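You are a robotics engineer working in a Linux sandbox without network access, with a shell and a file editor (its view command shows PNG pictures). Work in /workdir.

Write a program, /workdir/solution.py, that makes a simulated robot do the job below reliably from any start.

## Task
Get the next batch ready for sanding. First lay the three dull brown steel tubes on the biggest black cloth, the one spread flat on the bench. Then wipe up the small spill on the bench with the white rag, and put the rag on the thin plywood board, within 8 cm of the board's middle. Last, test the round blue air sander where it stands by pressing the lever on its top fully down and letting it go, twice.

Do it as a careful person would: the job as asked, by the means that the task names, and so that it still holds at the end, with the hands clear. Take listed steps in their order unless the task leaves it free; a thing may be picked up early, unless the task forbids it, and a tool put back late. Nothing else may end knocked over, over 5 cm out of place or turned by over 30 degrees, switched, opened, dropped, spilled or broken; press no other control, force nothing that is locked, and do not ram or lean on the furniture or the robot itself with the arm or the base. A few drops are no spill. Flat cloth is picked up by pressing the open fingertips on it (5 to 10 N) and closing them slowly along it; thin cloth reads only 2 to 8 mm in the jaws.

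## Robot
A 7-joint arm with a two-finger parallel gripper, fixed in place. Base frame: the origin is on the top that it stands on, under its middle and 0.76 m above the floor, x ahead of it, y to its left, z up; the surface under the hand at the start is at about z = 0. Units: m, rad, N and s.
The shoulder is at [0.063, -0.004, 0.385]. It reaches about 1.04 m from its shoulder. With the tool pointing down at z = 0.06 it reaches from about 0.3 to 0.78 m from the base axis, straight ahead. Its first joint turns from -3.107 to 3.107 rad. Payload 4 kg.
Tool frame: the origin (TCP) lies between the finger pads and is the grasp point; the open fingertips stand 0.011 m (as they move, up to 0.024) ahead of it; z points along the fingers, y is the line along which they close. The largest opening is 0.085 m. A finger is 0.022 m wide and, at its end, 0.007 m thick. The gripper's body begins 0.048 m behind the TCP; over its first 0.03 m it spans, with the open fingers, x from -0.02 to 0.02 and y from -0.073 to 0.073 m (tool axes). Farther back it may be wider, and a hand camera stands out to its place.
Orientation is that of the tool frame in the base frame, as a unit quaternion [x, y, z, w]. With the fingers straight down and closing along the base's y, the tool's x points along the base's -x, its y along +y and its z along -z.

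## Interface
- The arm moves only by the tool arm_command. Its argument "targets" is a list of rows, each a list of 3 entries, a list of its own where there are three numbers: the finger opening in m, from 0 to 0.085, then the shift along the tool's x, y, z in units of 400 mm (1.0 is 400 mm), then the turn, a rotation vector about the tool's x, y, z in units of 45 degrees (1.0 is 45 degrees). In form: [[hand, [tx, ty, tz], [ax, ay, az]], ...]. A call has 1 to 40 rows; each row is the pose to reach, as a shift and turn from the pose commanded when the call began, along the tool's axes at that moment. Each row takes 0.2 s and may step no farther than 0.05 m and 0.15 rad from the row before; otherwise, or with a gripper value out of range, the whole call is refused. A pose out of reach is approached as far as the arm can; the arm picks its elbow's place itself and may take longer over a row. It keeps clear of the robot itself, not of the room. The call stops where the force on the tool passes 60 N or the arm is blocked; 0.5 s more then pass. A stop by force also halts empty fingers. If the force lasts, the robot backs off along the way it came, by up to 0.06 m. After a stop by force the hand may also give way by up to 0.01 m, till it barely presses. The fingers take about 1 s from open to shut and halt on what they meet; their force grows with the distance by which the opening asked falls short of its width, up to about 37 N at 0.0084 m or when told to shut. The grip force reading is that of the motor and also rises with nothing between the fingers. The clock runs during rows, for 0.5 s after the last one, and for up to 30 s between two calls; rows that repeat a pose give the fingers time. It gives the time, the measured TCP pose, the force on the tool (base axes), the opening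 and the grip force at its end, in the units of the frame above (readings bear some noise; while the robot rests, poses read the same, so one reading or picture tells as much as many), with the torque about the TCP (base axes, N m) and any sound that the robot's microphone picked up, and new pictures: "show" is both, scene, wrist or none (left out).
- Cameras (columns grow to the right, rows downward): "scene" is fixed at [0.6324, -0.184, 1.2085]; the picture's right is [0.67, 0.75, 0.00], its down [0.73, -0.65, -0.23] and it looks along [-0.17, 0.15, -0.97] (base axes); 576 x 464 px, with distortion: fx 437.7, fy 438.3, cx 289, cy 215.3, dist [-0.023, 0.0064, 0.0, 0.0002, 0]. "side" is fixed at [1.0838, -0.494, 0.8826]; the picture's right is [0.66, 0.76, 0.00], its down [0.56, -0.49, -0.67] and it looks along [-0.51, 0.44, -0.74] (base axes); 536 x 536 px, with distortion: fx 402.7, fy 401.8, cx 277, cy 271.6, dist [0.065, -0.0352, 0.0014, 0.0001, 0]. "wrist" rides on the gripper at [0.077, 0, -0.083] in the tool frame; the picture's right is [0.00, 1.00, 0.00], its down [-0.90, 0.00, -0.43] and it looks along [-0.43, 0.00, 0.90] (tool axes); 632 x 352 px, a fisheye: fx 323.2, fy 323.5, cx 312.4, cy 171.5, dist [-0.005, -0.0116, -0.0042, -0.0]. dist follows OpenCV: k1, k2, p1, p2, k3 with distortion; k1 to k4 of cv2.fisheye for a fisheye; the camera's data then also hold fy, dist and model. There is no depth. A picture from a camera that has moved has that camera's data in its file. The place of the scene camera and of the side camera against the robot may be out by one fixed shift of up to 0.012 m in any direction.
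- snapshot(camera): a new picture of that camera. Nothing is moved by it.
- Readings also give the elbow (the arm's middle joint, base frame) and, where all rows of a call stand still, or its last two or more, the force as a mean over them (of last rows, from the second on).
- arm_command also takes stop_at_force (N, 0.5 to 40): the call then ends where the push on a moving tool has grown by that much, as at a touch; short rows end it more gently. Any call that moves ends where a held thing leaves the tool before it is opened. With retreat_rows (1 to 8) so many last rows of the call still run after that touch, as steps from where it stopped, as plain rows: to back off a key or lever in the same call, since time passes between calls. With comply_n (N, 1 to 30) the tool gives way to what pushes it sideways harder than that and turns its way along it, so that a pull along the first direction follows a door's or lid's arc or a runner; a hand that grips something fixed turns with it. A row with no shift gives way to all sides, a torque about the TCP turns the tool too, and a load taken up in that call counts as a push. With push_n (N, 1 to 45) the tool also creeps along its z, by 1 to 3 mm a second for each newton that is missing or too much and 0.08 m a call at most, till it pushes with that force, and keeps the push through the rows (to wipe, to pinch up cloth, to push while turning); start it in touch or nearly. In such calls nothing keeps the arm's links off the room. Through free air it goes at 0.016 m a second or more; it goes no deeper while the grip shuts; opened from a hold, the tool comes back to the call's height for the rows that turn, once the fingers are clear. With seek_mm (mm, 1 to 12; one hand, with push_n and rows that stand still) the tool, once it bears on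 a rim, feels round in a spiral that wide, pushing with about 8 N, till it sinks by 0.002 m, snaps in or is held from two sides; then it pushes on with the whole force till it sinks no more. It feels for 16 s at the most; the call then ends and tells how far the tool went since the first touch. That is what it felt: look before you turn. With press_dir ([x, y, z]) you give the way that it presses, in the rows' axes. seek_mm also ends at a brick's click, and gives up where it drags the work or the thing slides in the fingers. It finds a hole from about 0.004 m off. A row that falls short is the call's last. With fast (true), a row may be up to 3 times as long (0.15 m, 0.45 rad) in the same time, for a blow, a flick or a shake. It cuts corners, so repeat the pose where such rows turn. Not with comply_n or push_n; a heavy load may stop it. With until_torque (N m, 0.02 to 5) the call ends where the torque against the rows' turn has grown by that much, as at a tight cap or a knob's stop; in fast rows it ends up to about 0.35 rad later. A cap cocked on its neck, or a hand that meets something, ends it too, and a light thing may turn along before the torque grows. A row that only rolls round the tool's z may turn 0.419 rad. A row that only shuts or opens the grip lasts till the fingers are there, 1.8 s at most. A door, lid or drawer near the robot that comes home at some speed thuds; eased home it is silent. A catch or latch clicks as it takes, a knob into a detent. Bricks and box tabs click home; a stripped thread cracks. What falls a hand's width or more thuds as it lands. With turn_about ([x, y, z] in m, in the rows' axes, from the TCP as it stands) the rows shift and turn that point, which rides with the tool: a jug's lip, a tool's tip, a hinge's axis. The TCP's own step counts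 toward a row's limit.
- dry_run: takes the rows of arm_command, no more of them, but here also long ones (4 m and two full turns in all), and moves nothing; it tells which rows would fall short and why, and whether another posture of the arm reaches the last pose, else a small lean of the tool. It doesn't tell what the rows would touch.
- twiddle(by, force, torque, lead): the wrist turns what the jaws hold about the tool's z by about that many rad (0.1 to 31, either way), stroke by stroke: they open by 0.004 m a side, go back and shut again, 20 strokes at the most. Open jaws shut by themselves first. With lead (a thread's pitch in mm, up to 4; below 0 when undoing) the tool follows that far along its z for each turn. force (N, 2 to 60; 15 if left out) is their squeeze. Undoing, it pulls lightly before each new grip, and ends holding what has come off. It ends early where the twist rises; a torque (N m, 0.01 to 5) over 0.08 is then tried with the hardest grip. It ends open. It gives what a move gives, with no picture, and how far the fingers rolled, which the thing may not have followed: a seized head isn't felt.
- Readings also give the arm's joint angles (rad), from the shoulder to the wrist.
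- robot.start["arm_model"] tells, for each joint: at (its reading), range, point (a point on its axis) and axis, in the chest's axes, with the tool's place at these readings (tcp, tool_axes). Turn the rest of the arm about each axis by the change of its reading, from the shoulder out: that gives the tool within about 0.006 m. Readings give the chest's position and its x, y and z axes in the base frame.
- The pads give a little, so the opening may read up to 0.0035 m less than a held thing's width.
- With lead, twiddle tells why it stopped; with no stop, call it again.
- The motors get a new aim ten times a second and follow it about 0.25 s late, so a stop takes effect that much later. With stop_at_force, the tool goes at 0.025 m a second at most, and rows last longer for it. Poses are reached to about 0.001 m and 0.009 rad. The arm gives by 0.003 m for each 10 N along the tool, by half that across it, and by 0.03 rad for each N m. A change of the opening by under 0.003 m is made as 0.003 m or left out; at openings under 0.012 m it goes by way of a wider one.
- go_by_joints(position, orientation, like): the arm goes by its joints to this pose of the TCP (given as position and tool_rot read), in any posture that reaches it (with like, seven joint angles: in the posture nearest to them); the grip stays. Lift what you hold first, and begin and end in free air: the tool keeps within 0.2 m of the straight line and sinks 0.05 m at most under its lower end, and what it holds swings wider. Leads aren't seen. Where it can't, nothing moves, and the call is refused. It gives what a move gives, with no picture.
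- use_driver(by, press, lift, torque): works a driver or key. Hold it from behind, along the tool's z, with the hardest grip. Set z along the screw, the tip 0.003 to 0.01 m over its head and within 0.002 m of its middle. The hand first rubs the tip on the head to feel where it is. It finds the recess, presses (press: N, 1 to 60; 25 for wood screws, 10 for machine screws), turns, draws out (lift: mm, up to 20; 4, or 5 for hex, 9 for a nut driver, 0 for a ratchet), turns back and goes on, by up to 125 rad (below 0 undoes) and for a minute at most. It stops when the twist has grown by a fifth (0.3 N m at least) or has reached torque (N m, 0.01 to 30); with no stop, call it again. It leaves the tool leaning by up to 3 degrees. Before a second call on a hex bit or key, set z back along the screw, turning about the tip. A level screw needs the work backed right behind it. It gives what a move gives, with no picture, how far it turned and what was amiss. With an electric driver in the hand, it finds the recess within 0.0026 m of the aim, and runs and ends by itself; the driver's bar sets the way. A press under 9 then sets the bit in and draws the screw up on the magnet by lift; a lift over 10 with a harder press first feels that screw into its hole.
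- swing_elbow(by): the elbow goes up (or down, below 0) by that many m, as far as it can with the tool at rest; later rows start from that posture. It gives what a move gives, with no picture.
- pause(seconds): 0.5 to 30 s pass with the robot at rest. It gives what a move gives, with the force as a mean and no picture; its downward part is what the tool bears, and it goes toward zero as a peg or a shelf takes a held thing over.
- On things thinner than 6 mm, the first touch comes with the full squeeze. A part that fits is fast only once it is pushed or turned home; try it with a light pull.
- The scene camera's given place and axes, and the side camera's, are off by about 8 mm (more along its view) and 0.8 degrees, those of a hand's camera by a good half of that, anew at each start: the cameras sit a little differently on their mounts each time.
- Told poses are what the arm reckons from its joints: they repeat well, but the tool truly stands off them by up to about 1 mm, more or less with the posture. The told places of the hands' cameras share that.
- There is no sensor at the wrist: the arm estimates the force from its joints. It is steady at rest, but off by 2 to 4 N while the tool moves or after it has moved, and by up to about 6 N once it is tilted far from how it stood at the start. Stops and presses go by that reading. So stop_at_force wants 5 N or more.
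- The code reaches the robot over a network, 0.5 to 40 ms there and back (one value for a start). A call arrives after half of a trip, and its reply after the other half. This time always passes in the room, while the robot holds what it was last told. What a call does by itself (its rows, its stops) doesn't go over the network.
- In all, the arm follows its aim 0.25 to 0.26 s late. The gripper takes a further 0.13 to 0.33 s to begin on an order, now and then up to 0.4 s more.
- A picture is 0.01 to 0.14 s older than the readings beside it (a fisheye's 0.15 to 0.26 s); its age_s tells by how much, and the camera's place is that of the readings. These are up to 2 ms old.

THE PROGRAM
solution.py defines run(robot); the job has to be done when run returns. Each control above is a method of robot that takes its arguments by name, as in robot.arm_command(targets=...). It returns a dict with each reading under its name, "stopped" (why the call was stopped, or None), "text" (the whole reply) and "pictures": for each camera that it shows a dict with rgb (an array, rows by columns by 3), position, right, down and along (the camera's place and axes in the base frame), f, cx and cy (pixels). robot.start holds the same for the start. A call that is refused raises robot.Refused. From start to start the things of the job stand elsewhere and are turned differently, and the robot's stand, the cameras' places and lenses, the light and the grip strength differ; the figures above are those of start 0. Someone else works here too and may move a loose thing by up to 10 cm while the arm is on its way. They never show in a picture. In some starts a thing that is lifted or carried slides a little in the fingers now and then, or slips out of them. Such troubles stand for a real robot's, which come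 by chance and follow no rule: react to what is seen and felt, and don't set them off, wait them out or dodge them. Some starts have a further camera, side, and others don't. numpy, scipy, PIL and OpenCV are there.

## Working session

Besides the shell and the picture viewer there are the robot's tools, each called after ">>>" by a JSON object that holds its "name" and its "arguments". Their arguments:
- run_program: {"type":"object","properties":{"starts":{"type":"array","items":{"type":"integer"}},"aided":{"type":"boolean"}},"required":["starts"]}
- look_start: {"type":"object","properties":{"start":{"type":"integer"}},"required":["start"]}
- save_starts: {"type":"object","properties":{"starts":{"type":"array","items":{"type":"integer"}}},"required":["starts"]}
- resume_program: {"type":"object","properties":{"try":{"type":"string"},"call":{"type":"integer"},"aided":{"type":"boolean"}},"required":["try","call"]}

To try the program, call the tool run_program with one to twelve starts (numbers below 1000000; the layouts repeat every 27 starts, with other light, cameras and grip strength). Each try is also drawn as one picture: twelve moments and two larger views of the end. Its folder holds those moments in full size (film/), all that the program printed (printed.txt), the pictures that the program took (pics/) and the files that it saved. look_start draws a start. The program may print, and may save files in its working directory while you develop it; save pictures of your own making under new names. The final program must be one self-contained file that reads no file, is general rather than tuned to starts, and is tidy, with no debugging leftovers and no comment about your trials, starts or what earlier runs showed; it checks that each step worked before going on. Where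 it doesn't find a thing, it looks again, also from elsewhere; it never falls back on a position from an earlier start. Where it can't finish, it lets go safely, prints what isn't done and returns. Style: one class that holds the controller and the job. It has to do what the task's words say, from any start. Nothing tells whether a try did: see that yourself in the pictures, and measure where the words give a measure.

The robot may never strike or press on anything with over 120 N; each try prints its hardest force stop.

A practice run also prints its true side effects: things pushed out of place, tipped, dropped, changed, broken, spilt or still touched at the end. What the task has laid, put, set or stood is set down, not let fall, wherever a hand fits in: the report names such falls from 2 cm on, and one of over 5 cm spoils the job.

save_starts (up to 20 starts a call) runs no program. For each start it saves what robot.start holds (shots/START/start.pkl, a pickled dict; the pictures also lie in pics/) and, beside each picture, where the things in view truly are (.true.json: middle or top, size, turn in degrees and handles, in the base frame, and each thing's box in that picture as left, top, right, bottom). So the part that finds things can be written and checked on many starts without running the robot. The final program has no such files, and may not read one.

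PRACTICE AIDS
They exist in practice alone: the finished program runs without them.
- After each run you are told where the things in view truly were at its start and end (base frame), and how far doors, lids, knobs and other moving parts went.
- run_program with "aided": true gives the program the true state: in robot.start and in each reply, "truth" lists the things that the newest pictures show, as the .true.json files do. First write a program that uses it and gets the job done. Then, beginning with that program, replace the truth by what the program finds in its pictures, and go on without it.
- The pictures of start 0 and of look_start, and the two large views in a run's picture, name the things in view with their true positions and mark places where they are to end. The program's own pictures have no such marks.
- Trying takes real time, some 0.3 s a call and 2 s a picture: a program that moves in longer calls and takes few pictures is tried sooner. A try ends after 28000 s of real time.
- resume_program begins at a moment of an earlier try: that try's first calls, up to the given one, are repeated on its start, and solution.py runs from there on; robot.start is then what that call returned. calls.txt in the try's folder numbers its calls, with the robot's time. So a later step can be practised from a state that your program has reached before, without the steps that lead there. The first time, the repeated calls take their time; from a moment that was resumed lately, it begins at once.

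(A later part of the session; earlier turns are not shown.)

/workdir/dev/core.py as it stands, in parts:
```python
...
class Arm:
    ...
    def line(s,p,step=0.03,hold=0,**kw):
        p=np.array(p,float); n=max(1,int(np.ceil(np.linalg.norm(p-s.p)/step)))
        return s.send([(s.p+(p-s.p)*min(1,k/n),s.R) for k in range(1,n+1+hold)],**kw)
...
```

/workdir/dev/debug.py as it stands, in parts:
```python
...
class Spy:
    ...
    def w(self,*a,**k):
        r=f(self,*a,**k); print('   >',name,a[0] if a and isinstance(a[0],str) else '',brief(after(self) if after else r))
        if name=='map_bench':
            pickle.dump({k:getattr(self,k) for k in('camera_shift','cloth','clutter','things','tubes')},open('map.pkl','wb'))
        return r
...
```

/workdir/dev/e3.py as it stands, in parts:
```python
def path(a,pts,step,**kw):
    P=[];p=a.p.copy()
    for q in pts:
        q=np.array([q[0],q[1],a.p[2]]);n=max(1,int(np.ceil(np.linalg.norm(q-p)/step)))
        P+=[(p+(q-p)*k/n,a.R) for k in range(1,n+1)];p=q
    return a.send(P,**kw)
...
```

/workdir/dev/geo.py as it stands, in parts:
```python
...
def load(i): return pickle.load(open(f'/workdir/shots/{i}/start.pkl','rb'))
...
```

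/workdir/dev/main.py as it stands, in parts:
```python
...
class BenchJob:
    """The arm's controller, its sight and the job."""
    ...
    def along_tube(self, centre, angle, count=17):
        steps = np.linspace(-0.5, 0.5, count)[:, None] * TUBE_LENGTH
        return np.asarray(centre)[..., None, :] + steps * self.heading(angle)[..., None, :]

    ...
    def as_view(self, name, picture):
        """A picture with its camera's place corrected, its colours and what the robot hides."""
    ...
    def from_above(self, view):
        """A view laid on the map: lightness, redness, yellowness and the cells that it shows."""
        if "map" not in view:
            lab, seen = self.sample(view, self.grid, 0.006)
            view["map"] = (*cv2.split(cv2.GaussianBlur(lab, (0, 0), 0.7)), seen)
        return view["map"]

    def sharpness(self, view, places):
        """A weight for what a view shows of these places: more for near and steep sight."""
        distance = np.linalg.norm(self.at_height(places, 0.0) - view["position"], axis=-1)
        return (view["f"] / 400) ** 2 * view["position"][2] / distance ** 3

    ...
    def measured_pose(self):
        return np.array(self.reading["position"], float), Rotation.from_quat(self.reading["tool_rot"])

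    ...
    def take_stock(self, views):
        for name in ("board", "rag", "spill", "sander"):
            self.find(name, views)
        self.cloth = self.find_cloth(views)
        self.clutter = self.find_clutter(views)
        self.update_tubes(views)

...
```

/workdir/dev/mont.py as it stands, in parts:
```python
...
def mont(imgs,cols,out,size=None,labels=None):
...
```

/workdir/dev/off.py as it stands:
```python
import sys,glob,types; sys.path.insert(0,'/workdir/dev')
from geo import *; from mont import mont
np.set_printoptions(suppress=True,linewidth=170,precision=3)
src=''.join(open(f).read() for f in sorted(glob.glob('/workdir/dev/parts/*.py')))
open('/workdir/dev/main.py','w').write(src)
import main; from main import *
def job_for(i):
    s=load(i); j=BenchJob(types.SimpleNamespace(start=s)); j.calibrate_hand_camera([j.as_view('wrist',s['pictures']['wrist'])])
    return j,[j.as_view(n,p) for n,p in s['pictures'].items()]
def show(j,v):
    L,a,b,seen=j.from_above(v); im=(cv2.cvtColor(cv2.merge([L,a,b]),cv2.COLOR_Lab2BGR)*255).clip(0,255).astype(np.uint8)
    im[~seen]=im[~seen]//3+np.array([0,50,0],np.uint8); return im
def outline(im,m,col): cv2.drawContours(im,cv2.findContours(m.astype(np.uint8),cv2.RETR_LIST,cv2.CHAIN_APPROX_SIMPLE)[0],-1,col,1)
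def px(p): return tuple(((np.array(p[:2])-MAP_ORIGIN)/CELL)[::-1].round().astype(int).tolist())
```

>>> {"name": "run_program", "arguments": {"starts": [1,2,9,11,17,20,22,33]}}

```text
start 1: the program ran to its end; ended at 11 s after 12 calls; force stops 0; side effects: none; picture: runs/006_start1/film.png
truly, at the start (base frame, m): dull steel tube middle [0.905, 0.129, 0.006], turned -92.0 degrees; black work cloth middle [0.504, 0.317, 0.001], its own corners [[0.151, 0.54, 0.001], [0.205, 0.114, 0.001], [0.833, 0.19, 0.001], [0.825, 0.548, 0.001]], 100% lying open; dull steel tube middle [0.717, 0.011, 0.006], turned 3.0 degrees; dull steel tube middle [0.687, -0.07, 0.006], turned 0.0 degrees; white rag middle [0.378, 0.115, 0.011], its own corners [[0.221, 0.116, 0.002], [0.3, 0.057, 0.001], [0.552, 0.034, 0.001], [0.435, 0.219, 0.001]], 90% lying open; plywood offcut middle [0.801, -0.212, 0.005], turned 96.0 degrees; sander lever middle [0.28, -0.271, 0.107], turned to -11.0 degrees (shut -11.0, open 1.0); sanding block middle [0.45, -0.24, 0.015], turned -10.0 degrees; air sander middle [0.28, -0.284, 0.058], turned -90.0 degrees; sander pad middle [0.28, -0.26, 0.008], turned to -0.0 degrees (shut 0.0, open 360.0); used P240 sanding disc middle [0.28, -0.26, 0.0], turned -90.0 degrees; blow gun middle [0.4, -0.446, 0.011], turned -90.0 degrees; blow gun trigger middle [0.37, -0.466, 0.011], turned to -0.0 degrees (shut 0.0, open 15.0)
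truly, at the end (base frame, m): dull steel tube middle [0.905, 0.129, 0.006], turned -92.0 degrees; black work cloth middle [0.504, 0.317, 0.001], its own corners [[0.151, 0.54, 0.001], [0.205, 0.114, 0.001], [0.833, 0.19, 0.001], [0.825, 0.548, 0.001]], 100% lying open; dull steel tube middle [0.717, 0.011, 0.006], turned 3.0 degrees; dull steel tube middle [0.687, -0.07, 0.006], turned 0.0 degrees; white rag middle [0.378, 0.115, 0.011], its own corners [[0.221, 0.116, 0.002], [0.3, 0.057, 0.001], [0.552, 0.034, 0.001], [0.435, 0.219, 0.001]], 90% lying open; plywood offcut middle [0.801, -0.212, 0.005], turned 96.0 degrees; sander lever middle [0.28, -0.271, 0.107], turned to -11.0 degrees (shut -11.0, open 1.0)
truly, parts that move: sander lever turns from -11 (shut) to 1 (open) degrees: -11 at the start, -11 to -11 on the way, -11 at the end; sander pad turns from 0 (shut) to 360 (open) degrees: -0 at the start, -0 to -0 on the way, -0 at the end; blow gun trigger turns from 0 (shut) to 15 (open) degrees: -0 at the start, -0 to -0 on the way, -0 at the end; red air valve turns from 90 (shut) to 0 (open) degrees: 0 at the start, 0 to 0 on the way, 0 at the end; pressure knob turns from 0 (shut) to 270 (open) degrees: 210 at the start, 210 to 210 on the way, 210 at the end
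#1 travel<survey t=4.3 p=[0.3674, -0.3872, 0.4756] F=[-0.1, 1.0, 1.0] w=0.0851 q=[-0.7, 0.3, 0.3, 1.3, -0.1, 1.4, 0.1] 
#3 look all_views<survey<map_bench
#5 travel<survey t=7.6 p=[0.6434, 0.0007, 0.4769] F=[-0.4, 0.4, -0.1] w=0.0851 q=[0.0, 0.4, 0.0, 1.1, -0.0, 1.3, 0.0] 
#7 look all_views<survey<map_bench
#9 travel<survey t=10.9 p=[0.3841, 0.4102, 0.4765] F=[-2.4, 0.6, 0.8] w=0.0851 q=[0.7, 0.4, -0.3, 1.2, 0.1, 1.3, -0.1] 
#11 look all_views<survey<map_bench
   > find board {'centre': [0.8027, -0.203], 'whole': 1.0, 'area': 0.0333, 'score': 1.2337}
   > find rag {'centre': [0.4043, 0.108], 'whole': 1.0, 'area': 0.0407, 'score': 1.0865}
   > find spill {'centre': [0.431, -0.0802], 'whole': 1.0, 'area': 0.0029, 'score': 1.1859}
   > find sander {'centre': [0.2919, -0.26], 'whole': 1.0, 'area': 0.0076, 'score': 0.847}
   > update_tubes  [[0.6833, -0.0686, 0.3, 6.3], [0.7143, 0.0122, 2.6, 6.5], [0.902, 0.1288, 88.5, 5.3]]
   > map_bench  [[-0.012, 0.0, 0.0], [0.0028, 0.0007, -0.0091], [0.004, 0.0, 0.0]]

start 2: the program ran to its end; ended at 11 s after 12 calls; force stops 0; side effects: none; picture: runs/006_start2/film.png
truly, at the start (base frame, m): dull steel tube middle [0.186, 0.319, 0.006], turned -12.0 degrees; black work cloth middle [0.267, -0.363, 0.001], its own corners [[0.36, -0.77, 0.001], [0.623, -0.431, 0.001], [0.125, -0.04, 0.001], [-0.123, -0.299, 0.001]], 100% lying open; dull steel tube middle [0.404, 0.002, 0.006], turned -47.0 degrees; dull steel tube middle [0.412, 0.04, 0.006], turned 135.0 degrees; white rag middle [0.5, -0.309, 0.011], its own corners [[0.61, -0.421, 0.002], [0.596, -0.323, 0.001], [0.435, -0.129, 0.001], [0.386, -0.342, 0.001]], 90% lying open; plywood offcut middle [0.482, 0.154, 0.005], turned -142.0 degrees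; sander lever middle [0.842, -0.105, 0.107], turned to -11.0 degrees (shut -11.0, open 1.0); tube stand middle [0.569, 0.371, 0.038], turned 45.0 degrees; sanding block middle [0.7, -0.007, 0.015], turned 125.0 degrees; pressure knob middle [0.84, 0.395, 0.218], turned to 210.0 degrees (shut 0.0, open 270.0)
truly, at the end (base frame, m): dull steel tube middle [0.186, 0.319, 0.006], turned -12.0 degrees; black work cloth middle [0.267, -0.363, 0.001], its own corners [[0.36, -0.77, 0.001], [0.623, -0.431, 0.001], [0.125, -0.04, 0.001], [-0.123, -0.299, 0.001]], 100% lying open; dull steel tube middle [0.404, 0.002, 0.006], turned -47.0 degrees; dull steel tube middle [0.412, 0.04, 0.006], turned 135.0 degrees; white rag middle [0.5, -0.309, 0.011], its own corners [[0.61, -0.421, 0.002], [0.596, -0.323, 0.001], [0.435, -0.129, 0.001], [0.386, -0.342, 0.001]], 90% lying open; plywood offcut middle [0.482, 0.154, 0.005], turned -142.0 degrees; sander lever middle [0.842, -0.105, 0.107], turned to -11.0 degrees (shut -11.0, open 1.0)
truly, parts that move: sander lever turns from -11 (shut) to 1 (open) degrees: -11 at the start, -11 to -11 on the way, -11 at the end; pressure knob turns from 0 (shut) to 270 (open) degrees: 210 at the start, 210 to 210 on the way, 210 at the end
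#1 travel<survey t=4.3 p=[0.3859, 0.4102, 0.4772] F=[1.1, -0.3, -1.9] w=0.0852 q=[0.6, 0.4, -0.4, 1.2, 0.2, 1.4, -0.1] 
#3 look all_views<survey<map_bench
#5 travel<survey t=7.6 p=[0.6448, -0.0006, 0.4768] F=[1.0, 1.1, 0.0] w=0.0852 q=[-0.0, 0.4, -0.1, 1.1, 0.0, 1.3, -0.0] 
#7 look all_views<survey<map_bench
#9 travel<survey t=10.8 p=[0.367, -0.3871, 0.4756] F=[1.8, -0.5, -1.6] w=0.0852 q=[-0.7, 0.3, 0.3, 1.3, -0.1, 1.4, 0.1] 
#11 look all_views<survey<map_bench
   > find board {'centre': [0.4687, 0.1564], 'whole': 1.0, 'area': 0.0322, 'score': 0.9424}
   > find rag {'centre': [0.4856, -0.2883], 'whole': 1.0, 'area': 0.042, 'score': 1.3421}
   > find spill {'centre': [0.6017, -0.1303], 'whole': 1.0, 'area': 0.0031, 'score': 1.3276}
   > find sander {'centre': [0.8218, -0.1008], 'whole': 1.0, 'area': 0.0067, 'score': 1.3244}
   > update_tubes  [[0.4097, 0.0442, 134.5, 6.9], [0.4021, 0.0055, 132.5, 4.7], [0.1813, 0.3253, 166.8, 4.1]]
   > map_bench  [[0.028, 0.02, 0.0], [-0.0017, -0.0039, 0.0033], [-0.012, 0.004, 0.0]]

start 9: the program ran to its end; ended at 12 s after 12 calls; force stops 0; side effects: none; picture: runs/006_start9/film.png
truly, at the start (base frame, m): dull steel tube middle [0.948, 0.198, 0.006], turned -77.0 degrees; black work cloth middle [0.404, 0.318, 0.001], its own corners [[0.051, 0.54, 0.001], [0.105, 0.115, 0.001], [0.733, 0.19, 0.001], [0.725, 0.548, 0.001]], 100% lying open; dull steel tube middle [0.53, -0.02, 0.006], turned 0.0 degrees; dull steel tube middle [0.587, -0.07, 0.006], turned 0.0 degrees; white rag middle [0.278, 0.115, 0.011], its own corners [[0.121, 0.116, 0.002], [0.2, 0.057, 0.001], [0.452, 0.034, 0.001], [0.335, 0.219, 0.001]], 90% lying open; plywood offcut middle [0.55, -0.25, 0.005], turned 0.0 degrees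; sander lever middle [0.18, -0.271, 0.107], turned to -11.0 degrees (shut -11.0, open 1.0); sanding block middle [0.35, -0.24, 0.015], turned -10.0 degrees
truly, at the end (base frame, m): dull steel tube middle [0.948, 0.198, 0.006], turned -77.0 degrees; black work cloth middle [0.404, 0.318, 0.001], its own corners [[0.051, 0.54, 0.001], [0.105, 0.115, 0.001], [0.733, 0.19, 0.001], [0.725, 0.548, 0.001]], 100% lying open; dull steel tube middle [0.53, -0.02, 0.006], turned 0.0 degrees; dull steel tube middle [0.587, -0.07, 0.006], turned 0.0 degrees; white rag middle [0.278, 0.115, 0.011], its own corners [[0.121, 0.116, 0.002], [0.2, 0.057, 0.001], [0.452, 0.034, 0.001], [0.335, 0.219, 0.001]], 90% lying open; plywood offcut middle [0.55, -0.25, 0.005], turned 0.0 degrees; sander lever middle [0.18, -0.271, 0.107], turned to -11.0 degrees (shut -11.0, open 1.0)
truly, parts that move: sander lever turns from -11 (shut) to 1 (open) degrees: -11 at the start, -11 to -11 on the way, -11 at the end; red air valve turns from 90 (shut) to 0 (open) degrees: 0 at the start, 0 to 0 on the way, 0 at the end; pressure knob turns from 0 (shut) to 270 (open) degrees: 210 at the start, 210 to 210 on the way, 210 at the end
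#1 travel<survey t=4.3 p=[0.3675, -0.3869, 0.4752] F=[-1.4, 0.0, -2.1] w=0.0851 q=[-0.5, 0.3, 0.5, 1.3, -0.2, 1.4, 0.2] 
#3 look all_views<survey<map_bench
#5 travel<survey t=8.2 p=[0.6445, 0.0002, 0.4768] F=[-1.2, 0.0, -0.7] w=0.0851 q=[0.1, 0.4, 0.2, 1.1, -0.1, 1.3, 0.1] 
#7 look all_views<survey<map_bench
#9 travel<survey t=12.2 p=[0.385, 0.411, 0.477] F=[-1.0, -0.7, -0.9] w=0.0851 q=[0.8, 0.4, -0.1, 1.2, 0.0, 1.4, -0.0] 
#11 look all_views<survey<map_bench
   > find board {'centre': [0.5614, -0.2541], 'whole': 1.0, 'area': 0.0327, 'score': 1.2478}
   > find rag {'centre': [0.3128, 0.1167], 'whole': 1.0, 'area': 0.0426, 'score': 0.7414}
   > find spill {'centre': [0.3385, -0.0749], 'whole': 1.0, 'area': 0.0023, 'score': 1.085}
   > find sander {'centre': [0.2045, -0.2665], 'whole': 1.0, 'area': 0.0054, 'score': 1.0858}
   > update_tubes  [[0.5904, -0.0649, 179.7, 7.6], [0.5311, -0.0148, 180.0, 6.8], [0.9533, 0.2014, 102.8, 4.6]]
   > map_bench  [[0.008, 0.008, 0.0], [-0.0005, -0.0022, -0.0065], [0.008, 0.012, 0.0]]

start 11: the program ran to its end; ended at 11 s after 12 calls; force stops 0; side effects: none; picture: runs/006_start11/film.png
truly, at the start (base frame, m): dull steel tube middle [0.883, 0.162, 0.006], turned -127.0 degrees; black work cloth middle [0.404, 0.318, 0.001], its own corners [[0.051, 0.54, 0.001], [0.105, 0.115, 0.001], [0.733, 0.19, 0.001], [0.725, 0.548, 0.001]], 100% lying open; dull steel tube middle [0.479, 0.004, 0.006], turned -3.0 degrees; dull steel tube middle [0.587, -0.07, 0.006], turned 0.0 degrees; white rag middle [0.278, 0.115, 0.011], its own corners [[0.121, 0.116, 0.002], [0.2, 0.057, 0.001], [0.452, 0.034, 0.001], [0.335, 0.219, 0.001]], 90% lying open; plywood offcut middle [0.55, -0.25, 0.005], turned 0.0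 degrees; sander lever middle [0.18, -0.271, 0.107], turned to -11.0 degrees (shut -11.0, open 1.0); sanding block middle [0.35, -0.24, 0.015], turned -10.0 degrees; tube stand middle [0.71, -0.415, 0.038], turned -90.0 degrees
truly, at the end (base frame, m): dull steel tube middle [0.883, 0.162, 0.006], turned -127.0 degrees; black work cloth middle [0.404, 0.318, 0.001], its own corners [[0.051, 0.54, 0.001], [0.105, 0.115, 0.001], [0.733, 0.19, 0.001], [0.725, 0.548, 0.001]], 100% lying open; dull steel tube middle [0.479, 0.004, 0.006], turned -3.0 degrees; dull steel tube middle [0.587, -0.07, 0.006], turned 0.0 degrees; white rag middle [0.278, 0.115, 0.011], its own corners [[0.121, 0.116, 0.002], [0.2, 0.057, 0.001], [0.452, 0.034, 0.001], [0.335, 0.219, 0.001]], 90% lying open; plywood offcut middle [0.55, -0.25, 0.005], turned 0.0 degrees; sander lever middle [0.18, -0.271, 0.107], turned to -11.0 degrees (shut -11.0, open 1.0)
truly, parts that move: sander lever turns from -11 (shut) to 1 (open) degrees: -11 at the start, -11 to -11 on the way, -11 at the end; red air valve turns from 90 (shut) to 0 (open) degrees: 0 at the start, 0 to 0 on the way, 0 at the end; pressure knob turns from 0 (shut) to 270 (open) degrees: 210 at the start, 210 to 210 on the way, 210 at the end
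#1 travel<survey t=4.3 p=[0.3667, -0.3862, 0.4759] F=[-0.4, 0.2, 0.2] w=0.0853 q=[-0.6, 0.3, 0.4, 1.3, -0.1, 1.4, 0.1] 
#3 look all_views<survey<map_bench
#5 travel<survey t=7.8 p=[0.6439, 0.0011, 0.4774] F=[0.6, 0.6, 2.6] w=0.0853 q=[0.0, 0.4, 0.1, 1.1, -0.0, 1.3, 0.0] 
#7 look all_views<survey<map_bench
#9 travel<survey t=11.1 p=[0.3847, 0.4103, 0.4769] F=[-2.1, -0.5, 1.2] w=0.0853 q=[0.7, 0.4, -0.3, 1.2, 0.1, 1.4, -0.1] 
#11 look all_views<survey<map_bench
   > find board {'centre': [0.5597, -0.2511], 'whole': 1.0, 'area': 0.0326, 'score': 1.2525}
   > find rag {'centre': [0.3063, 0.112], 'whole': 1.0, 'area': 0.0447, 'score': 0.9248}
   > find spill {'centre': [0.3461, -0.0804], 'whole': 1.0, 'area': 0.001, 'score': 1.0974}
   > find sander {'centre': [0.2035, -0.2668], 'whole': 1.0, 'area': 0.0053, 'score': 1.0482}
   > update_tubes  [[0.5843, -0.0658, 0.3, 6.1], [0.4753, 0.0077, 177.3, 4.5], [0.8815, 0.1631, 53.8, 5.7]]
   > map_bench  [[-0.024, -0.024, 0.0], [0.005, -0.0053, -0.0019], [-0.012, 0.0, 0.0]]

start 17: the program ran to its end; ended at 11 s after 12 calls; force stops 0; side effects: none; picture: runs/006_start17/film.png
truly, at the start (base frame, m): dull steel tube middle [0.877, 0.284, 0.007], turned -6.0 degrees; black work cloth middle [0.504, 0.367, 0.001], its own corners [[0.151, 0.59, 0.001], [0.205, 0.164, 0.001], [0.833, 0.24, 0.001], [0.825, 0.598, 0.001]], 100% lying open; dull steel tube middle [0.63, 0.03, 0.006], turned 0.0 degrees; dull steel tube middle [0.687, -0.02, 0.006], turned 0.0 degrees; white rag middle [0.378, 0.165, 0.011], its own corners [[0.221, 0.166, 0.002], [0.3, 0.107, 0.001], [0.552, 0.084, 0.001], [0.435, 0.269, 0.001]], 90% lying open; plywood offcut middle [0.802, -0.151, 0.005], turned -102.0 degrees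; sander lever middle [0.28, -0.221, 0.107], turned to -11.0 degrees (shut -11.0, open 1.0); sanding block middle [0.45, -0.19, 0.015], turned -10.0 degrees; air sander middle [0.28, -0.234, 0.058], turned -90.0 degrees; sander pad middle [0.28, -0.21, 0.008], turned to -0.0 degrees (shut 0.0, open 360.0); used P240 sanding disc middle [0.28, -0.21, 0.0], turned -90.0 degrees
truly, at the end (base frame, m): dull steel tube middle [0.877, 0.284, 0.007], turned -6.0 degrees; black work cloth middle [0.504, 0.367, 0.001], its own corners [[0.151, 0.59, 0.001], [0.205, 0.164, 0.001], [0.833, 0.24, 0.001], [0.825, 0.598, 0.001]], 100% lying open; dull steel tube middle [0.63, 0.03, 0.006], turned 0.0 degrees; dull steel tube middle [0.687, -0.02, 0.006], turned 0.0 degrees; white rag middle [0.378, 0.165, 0.011], its own corners [[0.221, 0.166, 0.002], [0.3, 0.107, 0.001], [0.552, 0.084, 0.001], [0.435, 0.269, 0.001]], 90% lying open; plywood offcut middle [0.802, -0.151, 0.005], turned -102.0 degrees; sander lever middle [0.28, -0.221, 0.107], turned to -11.0 degrees (shut -11.0, open 1.0); red air valve middle [0.606, -0.62, 0.309], turned to 0.0 degrees (shut 90.0, open 0.0); pressure knob middle [0.636, -0.573, 0.218], turned to 210.0 degrees (shut 0.0, open 270.0)
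truly, parts that move: sander lever turns from -11 (shut) to 1 (open) degrees: -11 at the start, -11 to -11 on the way, -11 at the end; sander pad turns from 0 (shut) to 360 (open) degrees: -0 at the start, -0 to -0 on the way, -0 at the end; red air valve turns from 90 (shut) to 0 (open) degrees: 0 at the start, 0 to 0 on the way, 0 at the end; pressure knob turns from 0 (shut) to 270 (open) degrees: 210 at the start, 210 to 210 on the way, 210 at the end
#1 travel<survey t=4.3 p=[0.3853, 0.411, 0.4764] F=[0.5, 0.2, -0.3] w=0.0851 q=[0.6, 0.4, -0.5, 1.2, 0.2, 1.4, -0.2] 
#3 look all_views<survey<map_bench
#5 travel<survey t=7.6 p=[0.6444, -0.0001, 0.4772] F=[-0.7, 1.0, -1.3] w=0.0851 q=[-0.1, 0.4, -0.2, 1.1, 0.1, 1.3, -0.1] 
#7 look all_views<survey<map_bench
#9 travel<survey t=11.0 p=[0.3668, -0.3865, 0.4757] F=[-0.1, 0.8, -0.1] w=0.0851 q=[-0.8, 0.3, 0.1, 1.3, -0.0, 1.4, 0.0] 
#11 look all_views<survey<map_bench
   > find board {'centre': [0.7975, -0.1594], 'whole': 1.0, 'area': 0.033, 'score': 1.2957}
   > find rag {'centre': [0.4031, 0.1646], 'whole': 1.0, 'area': 0.0436, 'score': 0.7979}
   > find spill {'centre': [0.4359, -0.026], 'whole': 1.0, 'area': 0.0029, 'score': 1.2263}
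   > find sander {'centre': [0.2788, -0.2014], 'whole': 1.0, 'area': 0.0073, 'score': 0.6018}
   > update_tubes  [[0.6922, -0.0164, 179.6, 6.9], [0.6328, 0.0337, 179.7, 4.9], [0.8803, 0.2827, 174.1, 4.3]]
   > map_bench  [[0.004, -0.008, 0.0], [-0.0046, 0.0009, 0.0017], [0.0, -0.016, 0.0]]

start 20: the program ran to its end; ended at 11 s after 12 calls; force stops 0; side effects: none; picture: runs/006_start20/film.png
truly, at the start (base frame, m): dull steel tube middle [0.585, 0.651, 0.007], turned -97.0 degrees; black work cloth middle [0.273, 0.369, 0.001], its own corners [[-0.134, 0.276, 0.001], [0.205, 0.014, 0.001], [0.596, 0.512, 0.001], [0.337, 0.759, 0.001]], 100% lying open; dull steel tube middle [0.601, 0.219, 0.006], turned 45.0 degrees; dull steel tube middle [0.693, 0.238, 0.006], turned -139.0 degrees; white rag middle [0.327, 0.137, 0.011], its own corners [[0.216, 0.026, 0.002], [0.313, 0.041, 0.001], [0.507, 0.202, 0.001], [0.294, 0.25, 0.001]], 90% lying open; plywood offcut middle [0.778, 0.071, 0.005], turned 45.0 degrees; sander lever middle [0.531, -0.206, 0.107], turned to -11.0 degrees (shut -11.0, open 1.0); sanding block middle [0.629, -0.063, 0.015], turned 35.0 degrees; air sander middle [0.54, -0.215, 0.058], turned -45.0 degrees; sander pad middle [0.523, -0.198, 0.008], turned to -0.0 degrees (shut 0.0, open 360.0); used P240 sanding disc middle [0.523, -0.198, 0.0], turned -45.0 degrees
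truly, at the end (base frame, m): dull steel tube middle [0.585, 0.651, 0.007], turned -97.0 degrees; black work cloth middle [0.273, 0.369, 0.001], its own corners [[-0.134, 0.276, 0.001], [0.205, 0.014, 0.001], [0.596, 0.512, 0.001], [0.337, 0.759, 0.001]], 100% lying open; dull steel tube middle [0.601, 0.219, 0.006], turned 45.0 degrees; dull steel tube middle [0.693, 0.238, 0.006], turned -139.0 degrees; white rag middle [0.327, 0.137, 0.011], its own corners [[0.216, 0.026, 0.002], [0.313, 0.041, 0.001], [0.507, 0.202, 0.001], [0.294, 0.25, 0.001]], 90% lying open; plywood offcut middle [0.778, 0.071, 0.005], turned 45.0 degrees; sander lever middle [0.531, -0.206, 0.107], turned to -11.0 degrees (shut -11.0, open 1.0)
truly, parts that move: sander lever turns from -11 (shut) to 1 (open) degrees: -11 at the start, -11 to -11 on the way, -11 at the end; sander pad turns from 0 (shut) to 360 (open) degrees: -0 at the start, -0 to -0 on the way, -0 at the end
#1 travel<survey t=4.3 p=[0.3852, 0.4103, 0.4769] F=[-1.9, -2.2, -0.3] w=0.0852 q=[0.5, 0.4, -0.6, 1.2, 0.3, 1.4, -0.2] 
#3 look all_views<survey<map_bench
#5 travel<survey t=7.7 p=[0.6439, -0.0005, 0.4772] F=[-2.4, -1.0, 1.4] w=0.0852 q=[-0.2, 0.5, -0.3, 1.1, 0.2, 1.3, -0.1] 
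#7 look all_views<survey<map_bench
#9 travel<survey t=11.0 p=[0.3667, -0.3865, 0.4754] F=[-1.9, -0.2, 0.3] w=0.0852 q=[-0.9, 0.3, 0.0, 1.3, -0.0, 1.4, 0.0] 
#11 look all_views<survey<map_bench
   > find board {'centre': [0.7871, 0.0748], 'whole': 1.0, 'area': 0.0317, 'score': 1.3381}
   > find rag {'centre': [0.3485, 0.1541], 'whole': 1.0, 'area': 0.043, 'score': 0.7945}
   > find spill {'centre': [0.5032, 0.0374], 'whole': 1.0, 'area': 0.0025, 'score': 1.2842}
   > find sander {'centre': [0.5195, -0.1819], 'whole': 1.0, 'area': 0.0073, 'score': 0.6658}
   > update_tubes  [[0.6898, 0.236, 40.9, 7.6], [0.604, 0.2244, 44.5, 4.9], [0.5794, 0.6513, 82.5, 3.8]]
   > map_bench  [[0.016, -0.008, 0.0], [-0.0034, 0.0036, -0.0058], [0.012, -0.016, 0.0]]

start 22: the program ran to its end; ended at 12 s after 12 calls; force stops 0; side effects: none; picture: runs/006_start22/film.png
truly, at the start (base frame, m): dull steel tube middle [0.161, 0.262, 0.006], turned 153.0 degrees; black work cloth middle [0.267, -0.363, 0.001], its own corners [[0.36, -0.77, 0.001], [0.623, -0.431, 0.001], [0.125, -0.04, 0.001], [-0.123, -0.299, 0.001]], 100% lying open; dull steel tube middle [0.417, -0.035, 0.006], turned 135.0 degrees; dull steel tube middle [0.412, 0.04, 0.006], turned 135.0 degrees; white rag middle [0.5, -0.309, 0.011], its own corners [[0.61, -0.421, 0.002], [0.596, -0.323, 0.001], [0.435, -0.129, 0.001], [0.386, -0.342, 0.001]], 90% lying open; plywood offcut middle [0.566, 0.141, 0.005], turned 135.0 degrees; sander lever middle [0.842, -0.105, 0.107], turned to -11.0 degrees (shut -11.0, open 1.0)
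truly, at the end (base frame, m): dull steel tube middle [0.161, 0.262, 0.006], turned 153.0 degrees; black work cloth middle [0.267, -0.363, 0.001], its own corners [[0.36, -0.77, 0.001], [0.623, -0.431, 0.001], [0.125, -0.04, 0.001], [-0.123, -0.299, 0.001]], 100% lying open; dull steel tube middle [0.417, -0.035, 0.006], turned 135.0 degrees; dull steel tube middle [0.412, 0.04, 0.006], turned 135.0 degrees; white rag middle [0.5, -0.309, 0.011], its own corners [[0.61, -0.421, 0.002], [0.596, -0.323, 0.001], [0.435, -0.129, 0.001], [0.386, -0.342, 0.001]], 90% lying open; plywood offcut middle [0.566, 0.141, 0.005], turned 135.0 degrees; sander lever middle [0.842, -0.105, 0.107], turned to -11.0 degrees (shut -11.0, open 1.0)
truly, parts that move: sander lever turns from -11 (shut) to 1 (open) degrees: -11 at the start, -11 to -11 on the way, -11 at the end
#1 travel<survey t=4.3 p=[0.3671, -0.3862, 0.4756] F=[0.9, -0.6, -0.1] w=0.0851 q=[-0.9, 0.3, 0.0, 1.3, -0.0, 1.4, 0.0] 
#3 look all_views<survey<map_bench
#5 travel<survey t=8.2 p=[0.6447, -0.0007, 0.477] F=[0.8, -1.0, 0.1] w=0.0851 q=[-0.2, 0.5, -0.3, 1.1, 0.2, 1.3, -0.1] 
#7 look all_views<survey<map_bench
#9 travel<survey t=12.2 p=[0.3869, 0.4108, 0.4762] F=[1.0, 0.2, -1.5] w=0.0851 q=[0.5, 0.4, -0.6, 1.2, 0.3, 1.4, -0.2] 
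#11 look all_views<survey<map_bench
   > find board {'centre': [0.5637, 0.1518], 'whole': 1.0, 'area': 0.032, 'score': 0.9023}
   > find rag {'centre': [0.4842, -0.2869], 'whole': 1.0, 'area': 0.0424, 'score': 1.3365}
   > find spill {'centre': [0.6029, -0.1302], 'whole': 1.0, 'area': 0.0029, 'score': 1.1868}
   > find sander {'centre': [0.8225, -0.1008], 'whole': 1.0, 'area': 0.007, 'score': 1.3115}
   > update_tubes  [[0.4077, 0.0426, 135.1, 6.1], [0.1614, 0.2605, 153.4, 5.1], [0.4141, -0.0338, 135.0, 4.6]]
   > map_bench  [[0.024, 0.024, 0.0], [-0.0031, 0.0019, 0.0024], [0.008, 0.0, 0.0]]

start 33: the program ran to its end; ended at 11 s after 12 calls; force stops 0; side effects: none; picture: runs/006_start33/film.png
truly, at the start (base frame, m): dull steel tube middle [0.852, 0.192, 0.006], turned 93.0 degrees; black work cloth middle [0.404, 0.318, 0.001], its own corners [[0.051, 0.54, 0.001], [0.105, 0.115, 0.001], [0.733, 0.19, 0.001], [0.725, 0.548, 0.001]], 100% lying open; dull steel tube middle [0.53, -0.02, 0.006], turned 0.0 degrees; dull steel tube middle [0.774, -0.097, 0.006], turned 2.0 degrees; white rag middle [0.278, 0.115, 0.011], its own corners [[0.121, 0.116, 0.002], [0.2, 0.057, 0.001], [0.452, 0.034, 0.001], [0.335, 0.219, 0.001]], 90% lying open; plywood offcut middle [0.55, -0.25, 0.005], turned 0.0 degrees; sander lever middle [0.18, -0.271, 0.107], turned to -11.0 degrees (shut -11.0, open 1.0); sanding block middle [0.35, -0.24, 0.015], turned -10.0 degrees; pressure knob middle [0.536, -0.623, 0.218], turned to 210.0 degrees (shut 0.0, open 270.0); blow gun middle [0.3, -0.446, 0.011], turned -90.0 degrees; black air hose middle [0.428, -0.534, 0.011]; blow gun trigger middle [0.27, -0.466, 0.011], turned to -0.0 degrees (shut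 0.0, open 15.0); red air valve middle [0.506, -0.67, 0.309], turned to 0.0 degrees (shut 90.0, open 0.0); air sander middle [0.18, -0.284, 0.058], turned -90.0 degrees; sander pad middle [0.18, -0.26, 0.008], turned to -0.0 degrees (shut 0.0, open 360.0); used P240 sanding disc middle [0.18, -0.26, 0.0], turned -90.0 degrees
truly, at the end (base frame, m): dull steel tube middle [0.852, 0.192, 0.006], turned 93.0 degrees; black work cloth middle [0.404, 0.318, 0.001], its own corners [[0.051, 0.54, 0.001], [0.105, 0.115, 0.001], [0.733, 0.19, 0.001], [0.725, 0.548, 0.001]], 100% lying open; dull steel tube middle [0.53, -0.02, 0.006], turned 0.0 degrees; dull steel tube middle [0.774, -0.097, 0.006], turned 2.0 degrees; white rag middle [0.278, 0.115, 0.011], its own corners [[0.121, 0.116, 0.002], [0.2, 0.057, 0.001], [0.452, 0.034, 0.001], [0.335, 0.219, 0.001]], 90% lying open; plywood offcut middle [0.55, -0.25, 0.005], turned 0.0 degrees; sander lever middle [0.18, -0.271, 0.107], turned to -11.0 degrees (shut -11.0, open 1.0)
truly, parts that move: sander lever turns from -11 (shut) to 1 (open) degrees: -11 at the start, -11 to -11 on the way, -11 at the end; pressure knob turns from 0 (shut) to 270 (open) degrees: 210 at the start, 210 to 210 on the way, 210 at the end; blow gun trigger turns from 0 (shut) to 15 (open) degrees: -0 at the start, -0 to -0 on the way, -0 at the end; red air valve turns from 90 (shut) to 0 (open) degrees: 0 at the start, 0 to 0 on the way, 0 at the end; sander pad turns from 0 (shut) to 360 (open) degrees: -0 at the start, -0 to -0 on the way, -0 at the end
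#1 travel<survey t=4.3 p=[0.3666, -0.3865, 0.4756] F=[-0.5, 0.7, 0.8] w=0.0851 q=[-1.2, 0.3, -0.4, 1.3, 0.1, 1.4, -0.1] 
#3 look all_views<survey<map_bench
#5 travel<survey t=7.5 p=[0.6434, 0.0008, 0.4777] F=[-1.0, 0.5, 1.6] w=0.0851 q=[-0.4, 0.5, -0.7, 1.1, 0.4, 1.3, -0.2] 
#7 look all_views<survey<map_bench
#9 travel<survey t=10.8 p=[0.3842, 0.4105, 0.4776] F=[0.4, -1.5, 0.9] w=0.0851 q=[0.4, 0.5, -0.9, 1.2, 0.4, 1.4, -0.3] 
#11 look all_views<survey<map_bench
   > find board {'centre': [0.5592, -0.2526], 'whole': 1.0, 'area': 0.0323, 'score': 1.2722}
   > find rag {'centre': [0.3104, 0.1218], 'whole': 0.9546, 'area': 0.0438, 'score': 0.5903}
   > find spill {'centre': [0.3333, -0.0756], 'whole': 1.0, 'area': 0.0026, 'score': 1.0897}
   > find sander {'centre': [0.2044, -0.2645], 'whole': 1.0, 'area': 0.0048, 'score': 0.888}
   > update_tubes  [[0.8517, 0.1948, 92.6, 5.4], [0.5252, -0.0164, 0.1, 6.0], [0.7795, -0.0899, 1.3, 5.3], [0.2822, 0.7218, 163.2, 0.6]]
   > map_bench  [[0.016, 0.012, 0.0], [-0.0017, -0.0039, 0.0072], [-0.008, 0.008, 0.0]]
```

```bash
cd /workdir && ls -la --time-style=full-iso runs/ && ls runs/006_start1 && cat > dev/rp.py <<'EOF'
from off import *
import os,re
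def folder(n): return n if os.path.isdir(n) else glob.glob(f'/workdir/runs/{n}')[0]
def recs(run):
    out={}
    for f in sorted(glob.glob(folder(run)+'/**/v*.pkl',recursive=True)):
        n,cam=re.search(r'v(\d+)_(\w+)\.pkl',f).groups(); out[int(n)]=(f,cam)
    return out
def rec(f):
    d=pickle.load(open(f,'rb')); d['pic']['rgb']=cv2.imdecode(np.frombuffer(d['jpg'],np.uint8),1); return d
def job(run,withmap=True):
    s=load(int(re.search(r'start(\d+)',folder(run)).group(1))%27); j=BenchJob(types.SimpleNamespace(start=s)); j.R=recs(run)
    m=glob.glob(folder(run)+'/**/map.pkl',recursive=True)
    if withmap and m: j.__dict__.update(pickle.load(open(m[0],'rb')))
    return j
def view(j,n):
    f,cam=j.R[n]; d=rec(f); j.reading=d['reading']; j.rag_shape=d['rag']; j.pos,j.rot=j.measured_pose(); v=j.as_view(cam,d['pic']); v['by']=d['by']; v['n']=n; return v
def mosaic(j,V):
    W=[j.from_above(v)[3]*j.sharpness(v,j.grid)**4 for v in V]; T=np.maximum(sum(W),1e-12)
    lab=sum(w[...,None]*cv2.merge(j.from_above(v)[:3]) for w,v in zip(W,V))/T[...,None]
    return (cv2.cvtColor(lab.astype(np.float32),cv2.COLOR_Lab2BGR)*255).clip(0,255).astype(np.uint8)
def draw(j,im):
    outline(im,j.cloth,(255,255,0)); outline(im,j.clutter,(0,0,255))
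    for t in j.things.values(): outline(im,t['mask'],(0,255,0))
    for t in j.tubes: P=j.along_tube(t['centre'],t['angle']); cv2.line(im,px(P[0]),px(P[-1]),(255,0,255),1)
    return im
EOF
cat > dev/t3.py <<'EOF'
from rp import *
ims=[];labs=[]
for r in sys.argv[1:]:
    j=job(r); V=[view(j,n) for n in j.R if n<=12]; j.tubes=[]; j.things={}; j.take_stock(V); ims.append(draw(j,mosaic(j,V))); labs.append(r[-8:])
mont(ims,3,'/workdir/view/a.jpg',labels=labs)
EOF
cd dev && python3 t3.py ../runs/006_*
```

```text
total 52
drwxr-xr-x 13 agent agent 4096 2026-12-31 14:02:58.270573775 +0000 .
drwxr-xr-x  9 agent agent 4096 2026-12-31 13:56:39.410589961 +0000 ..
drwxr-xr-x  4 agent agent 4096 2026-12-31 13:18:50.430686894 +0000 003_start0
drwxr-xr-x  4 agent agent 4096 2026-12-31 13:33:48.046648547 +0000 004_start0
drwxr-xr-x  4 agent agent 4096 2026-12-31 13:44:48.502620332 +0000 005_start0
drwxr-xr-x  4 agent agent 4096 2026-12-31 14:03:15.910573022 +0000 006_start1
drwxr-xr-x  4 agent agent 4096 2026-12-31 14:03:18.162572926 +0000 006_start11
drwxr-xr-x  4 agent agent 4096 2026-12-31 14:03:32.646572307 +0000 006_start17
drwxr-xr-x  4 agent agent 4096 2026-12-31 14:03:17.366572960 +0000 006_start2
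drwxr-xr-x  4 agent agent 4096 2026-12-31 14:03:33.186572284 +0000 006_start20
drwxr-xr-x  4 agent agent 4096 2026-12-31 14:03:31.422572359 +0000 006_start22
drwxr-xr-x  4 agent agent 4096 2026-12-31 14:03:21.054572802 +0000 006_start33
drwxr-xr-x  4 agent agent 4096 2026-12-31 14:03:32.466572315 +0000 006_start9
calls.txt
film
film.png
map.pkl
pics
printed.txt
solution.py
v002_scene.pkl
v003_wrist.pkl
v004_side.pkl
v006_scene.pkl
v007_wrist.pkl
v008_side.pkl
v010_scene.pkl
v011_wrist.pkl
v012_side.pkl
```

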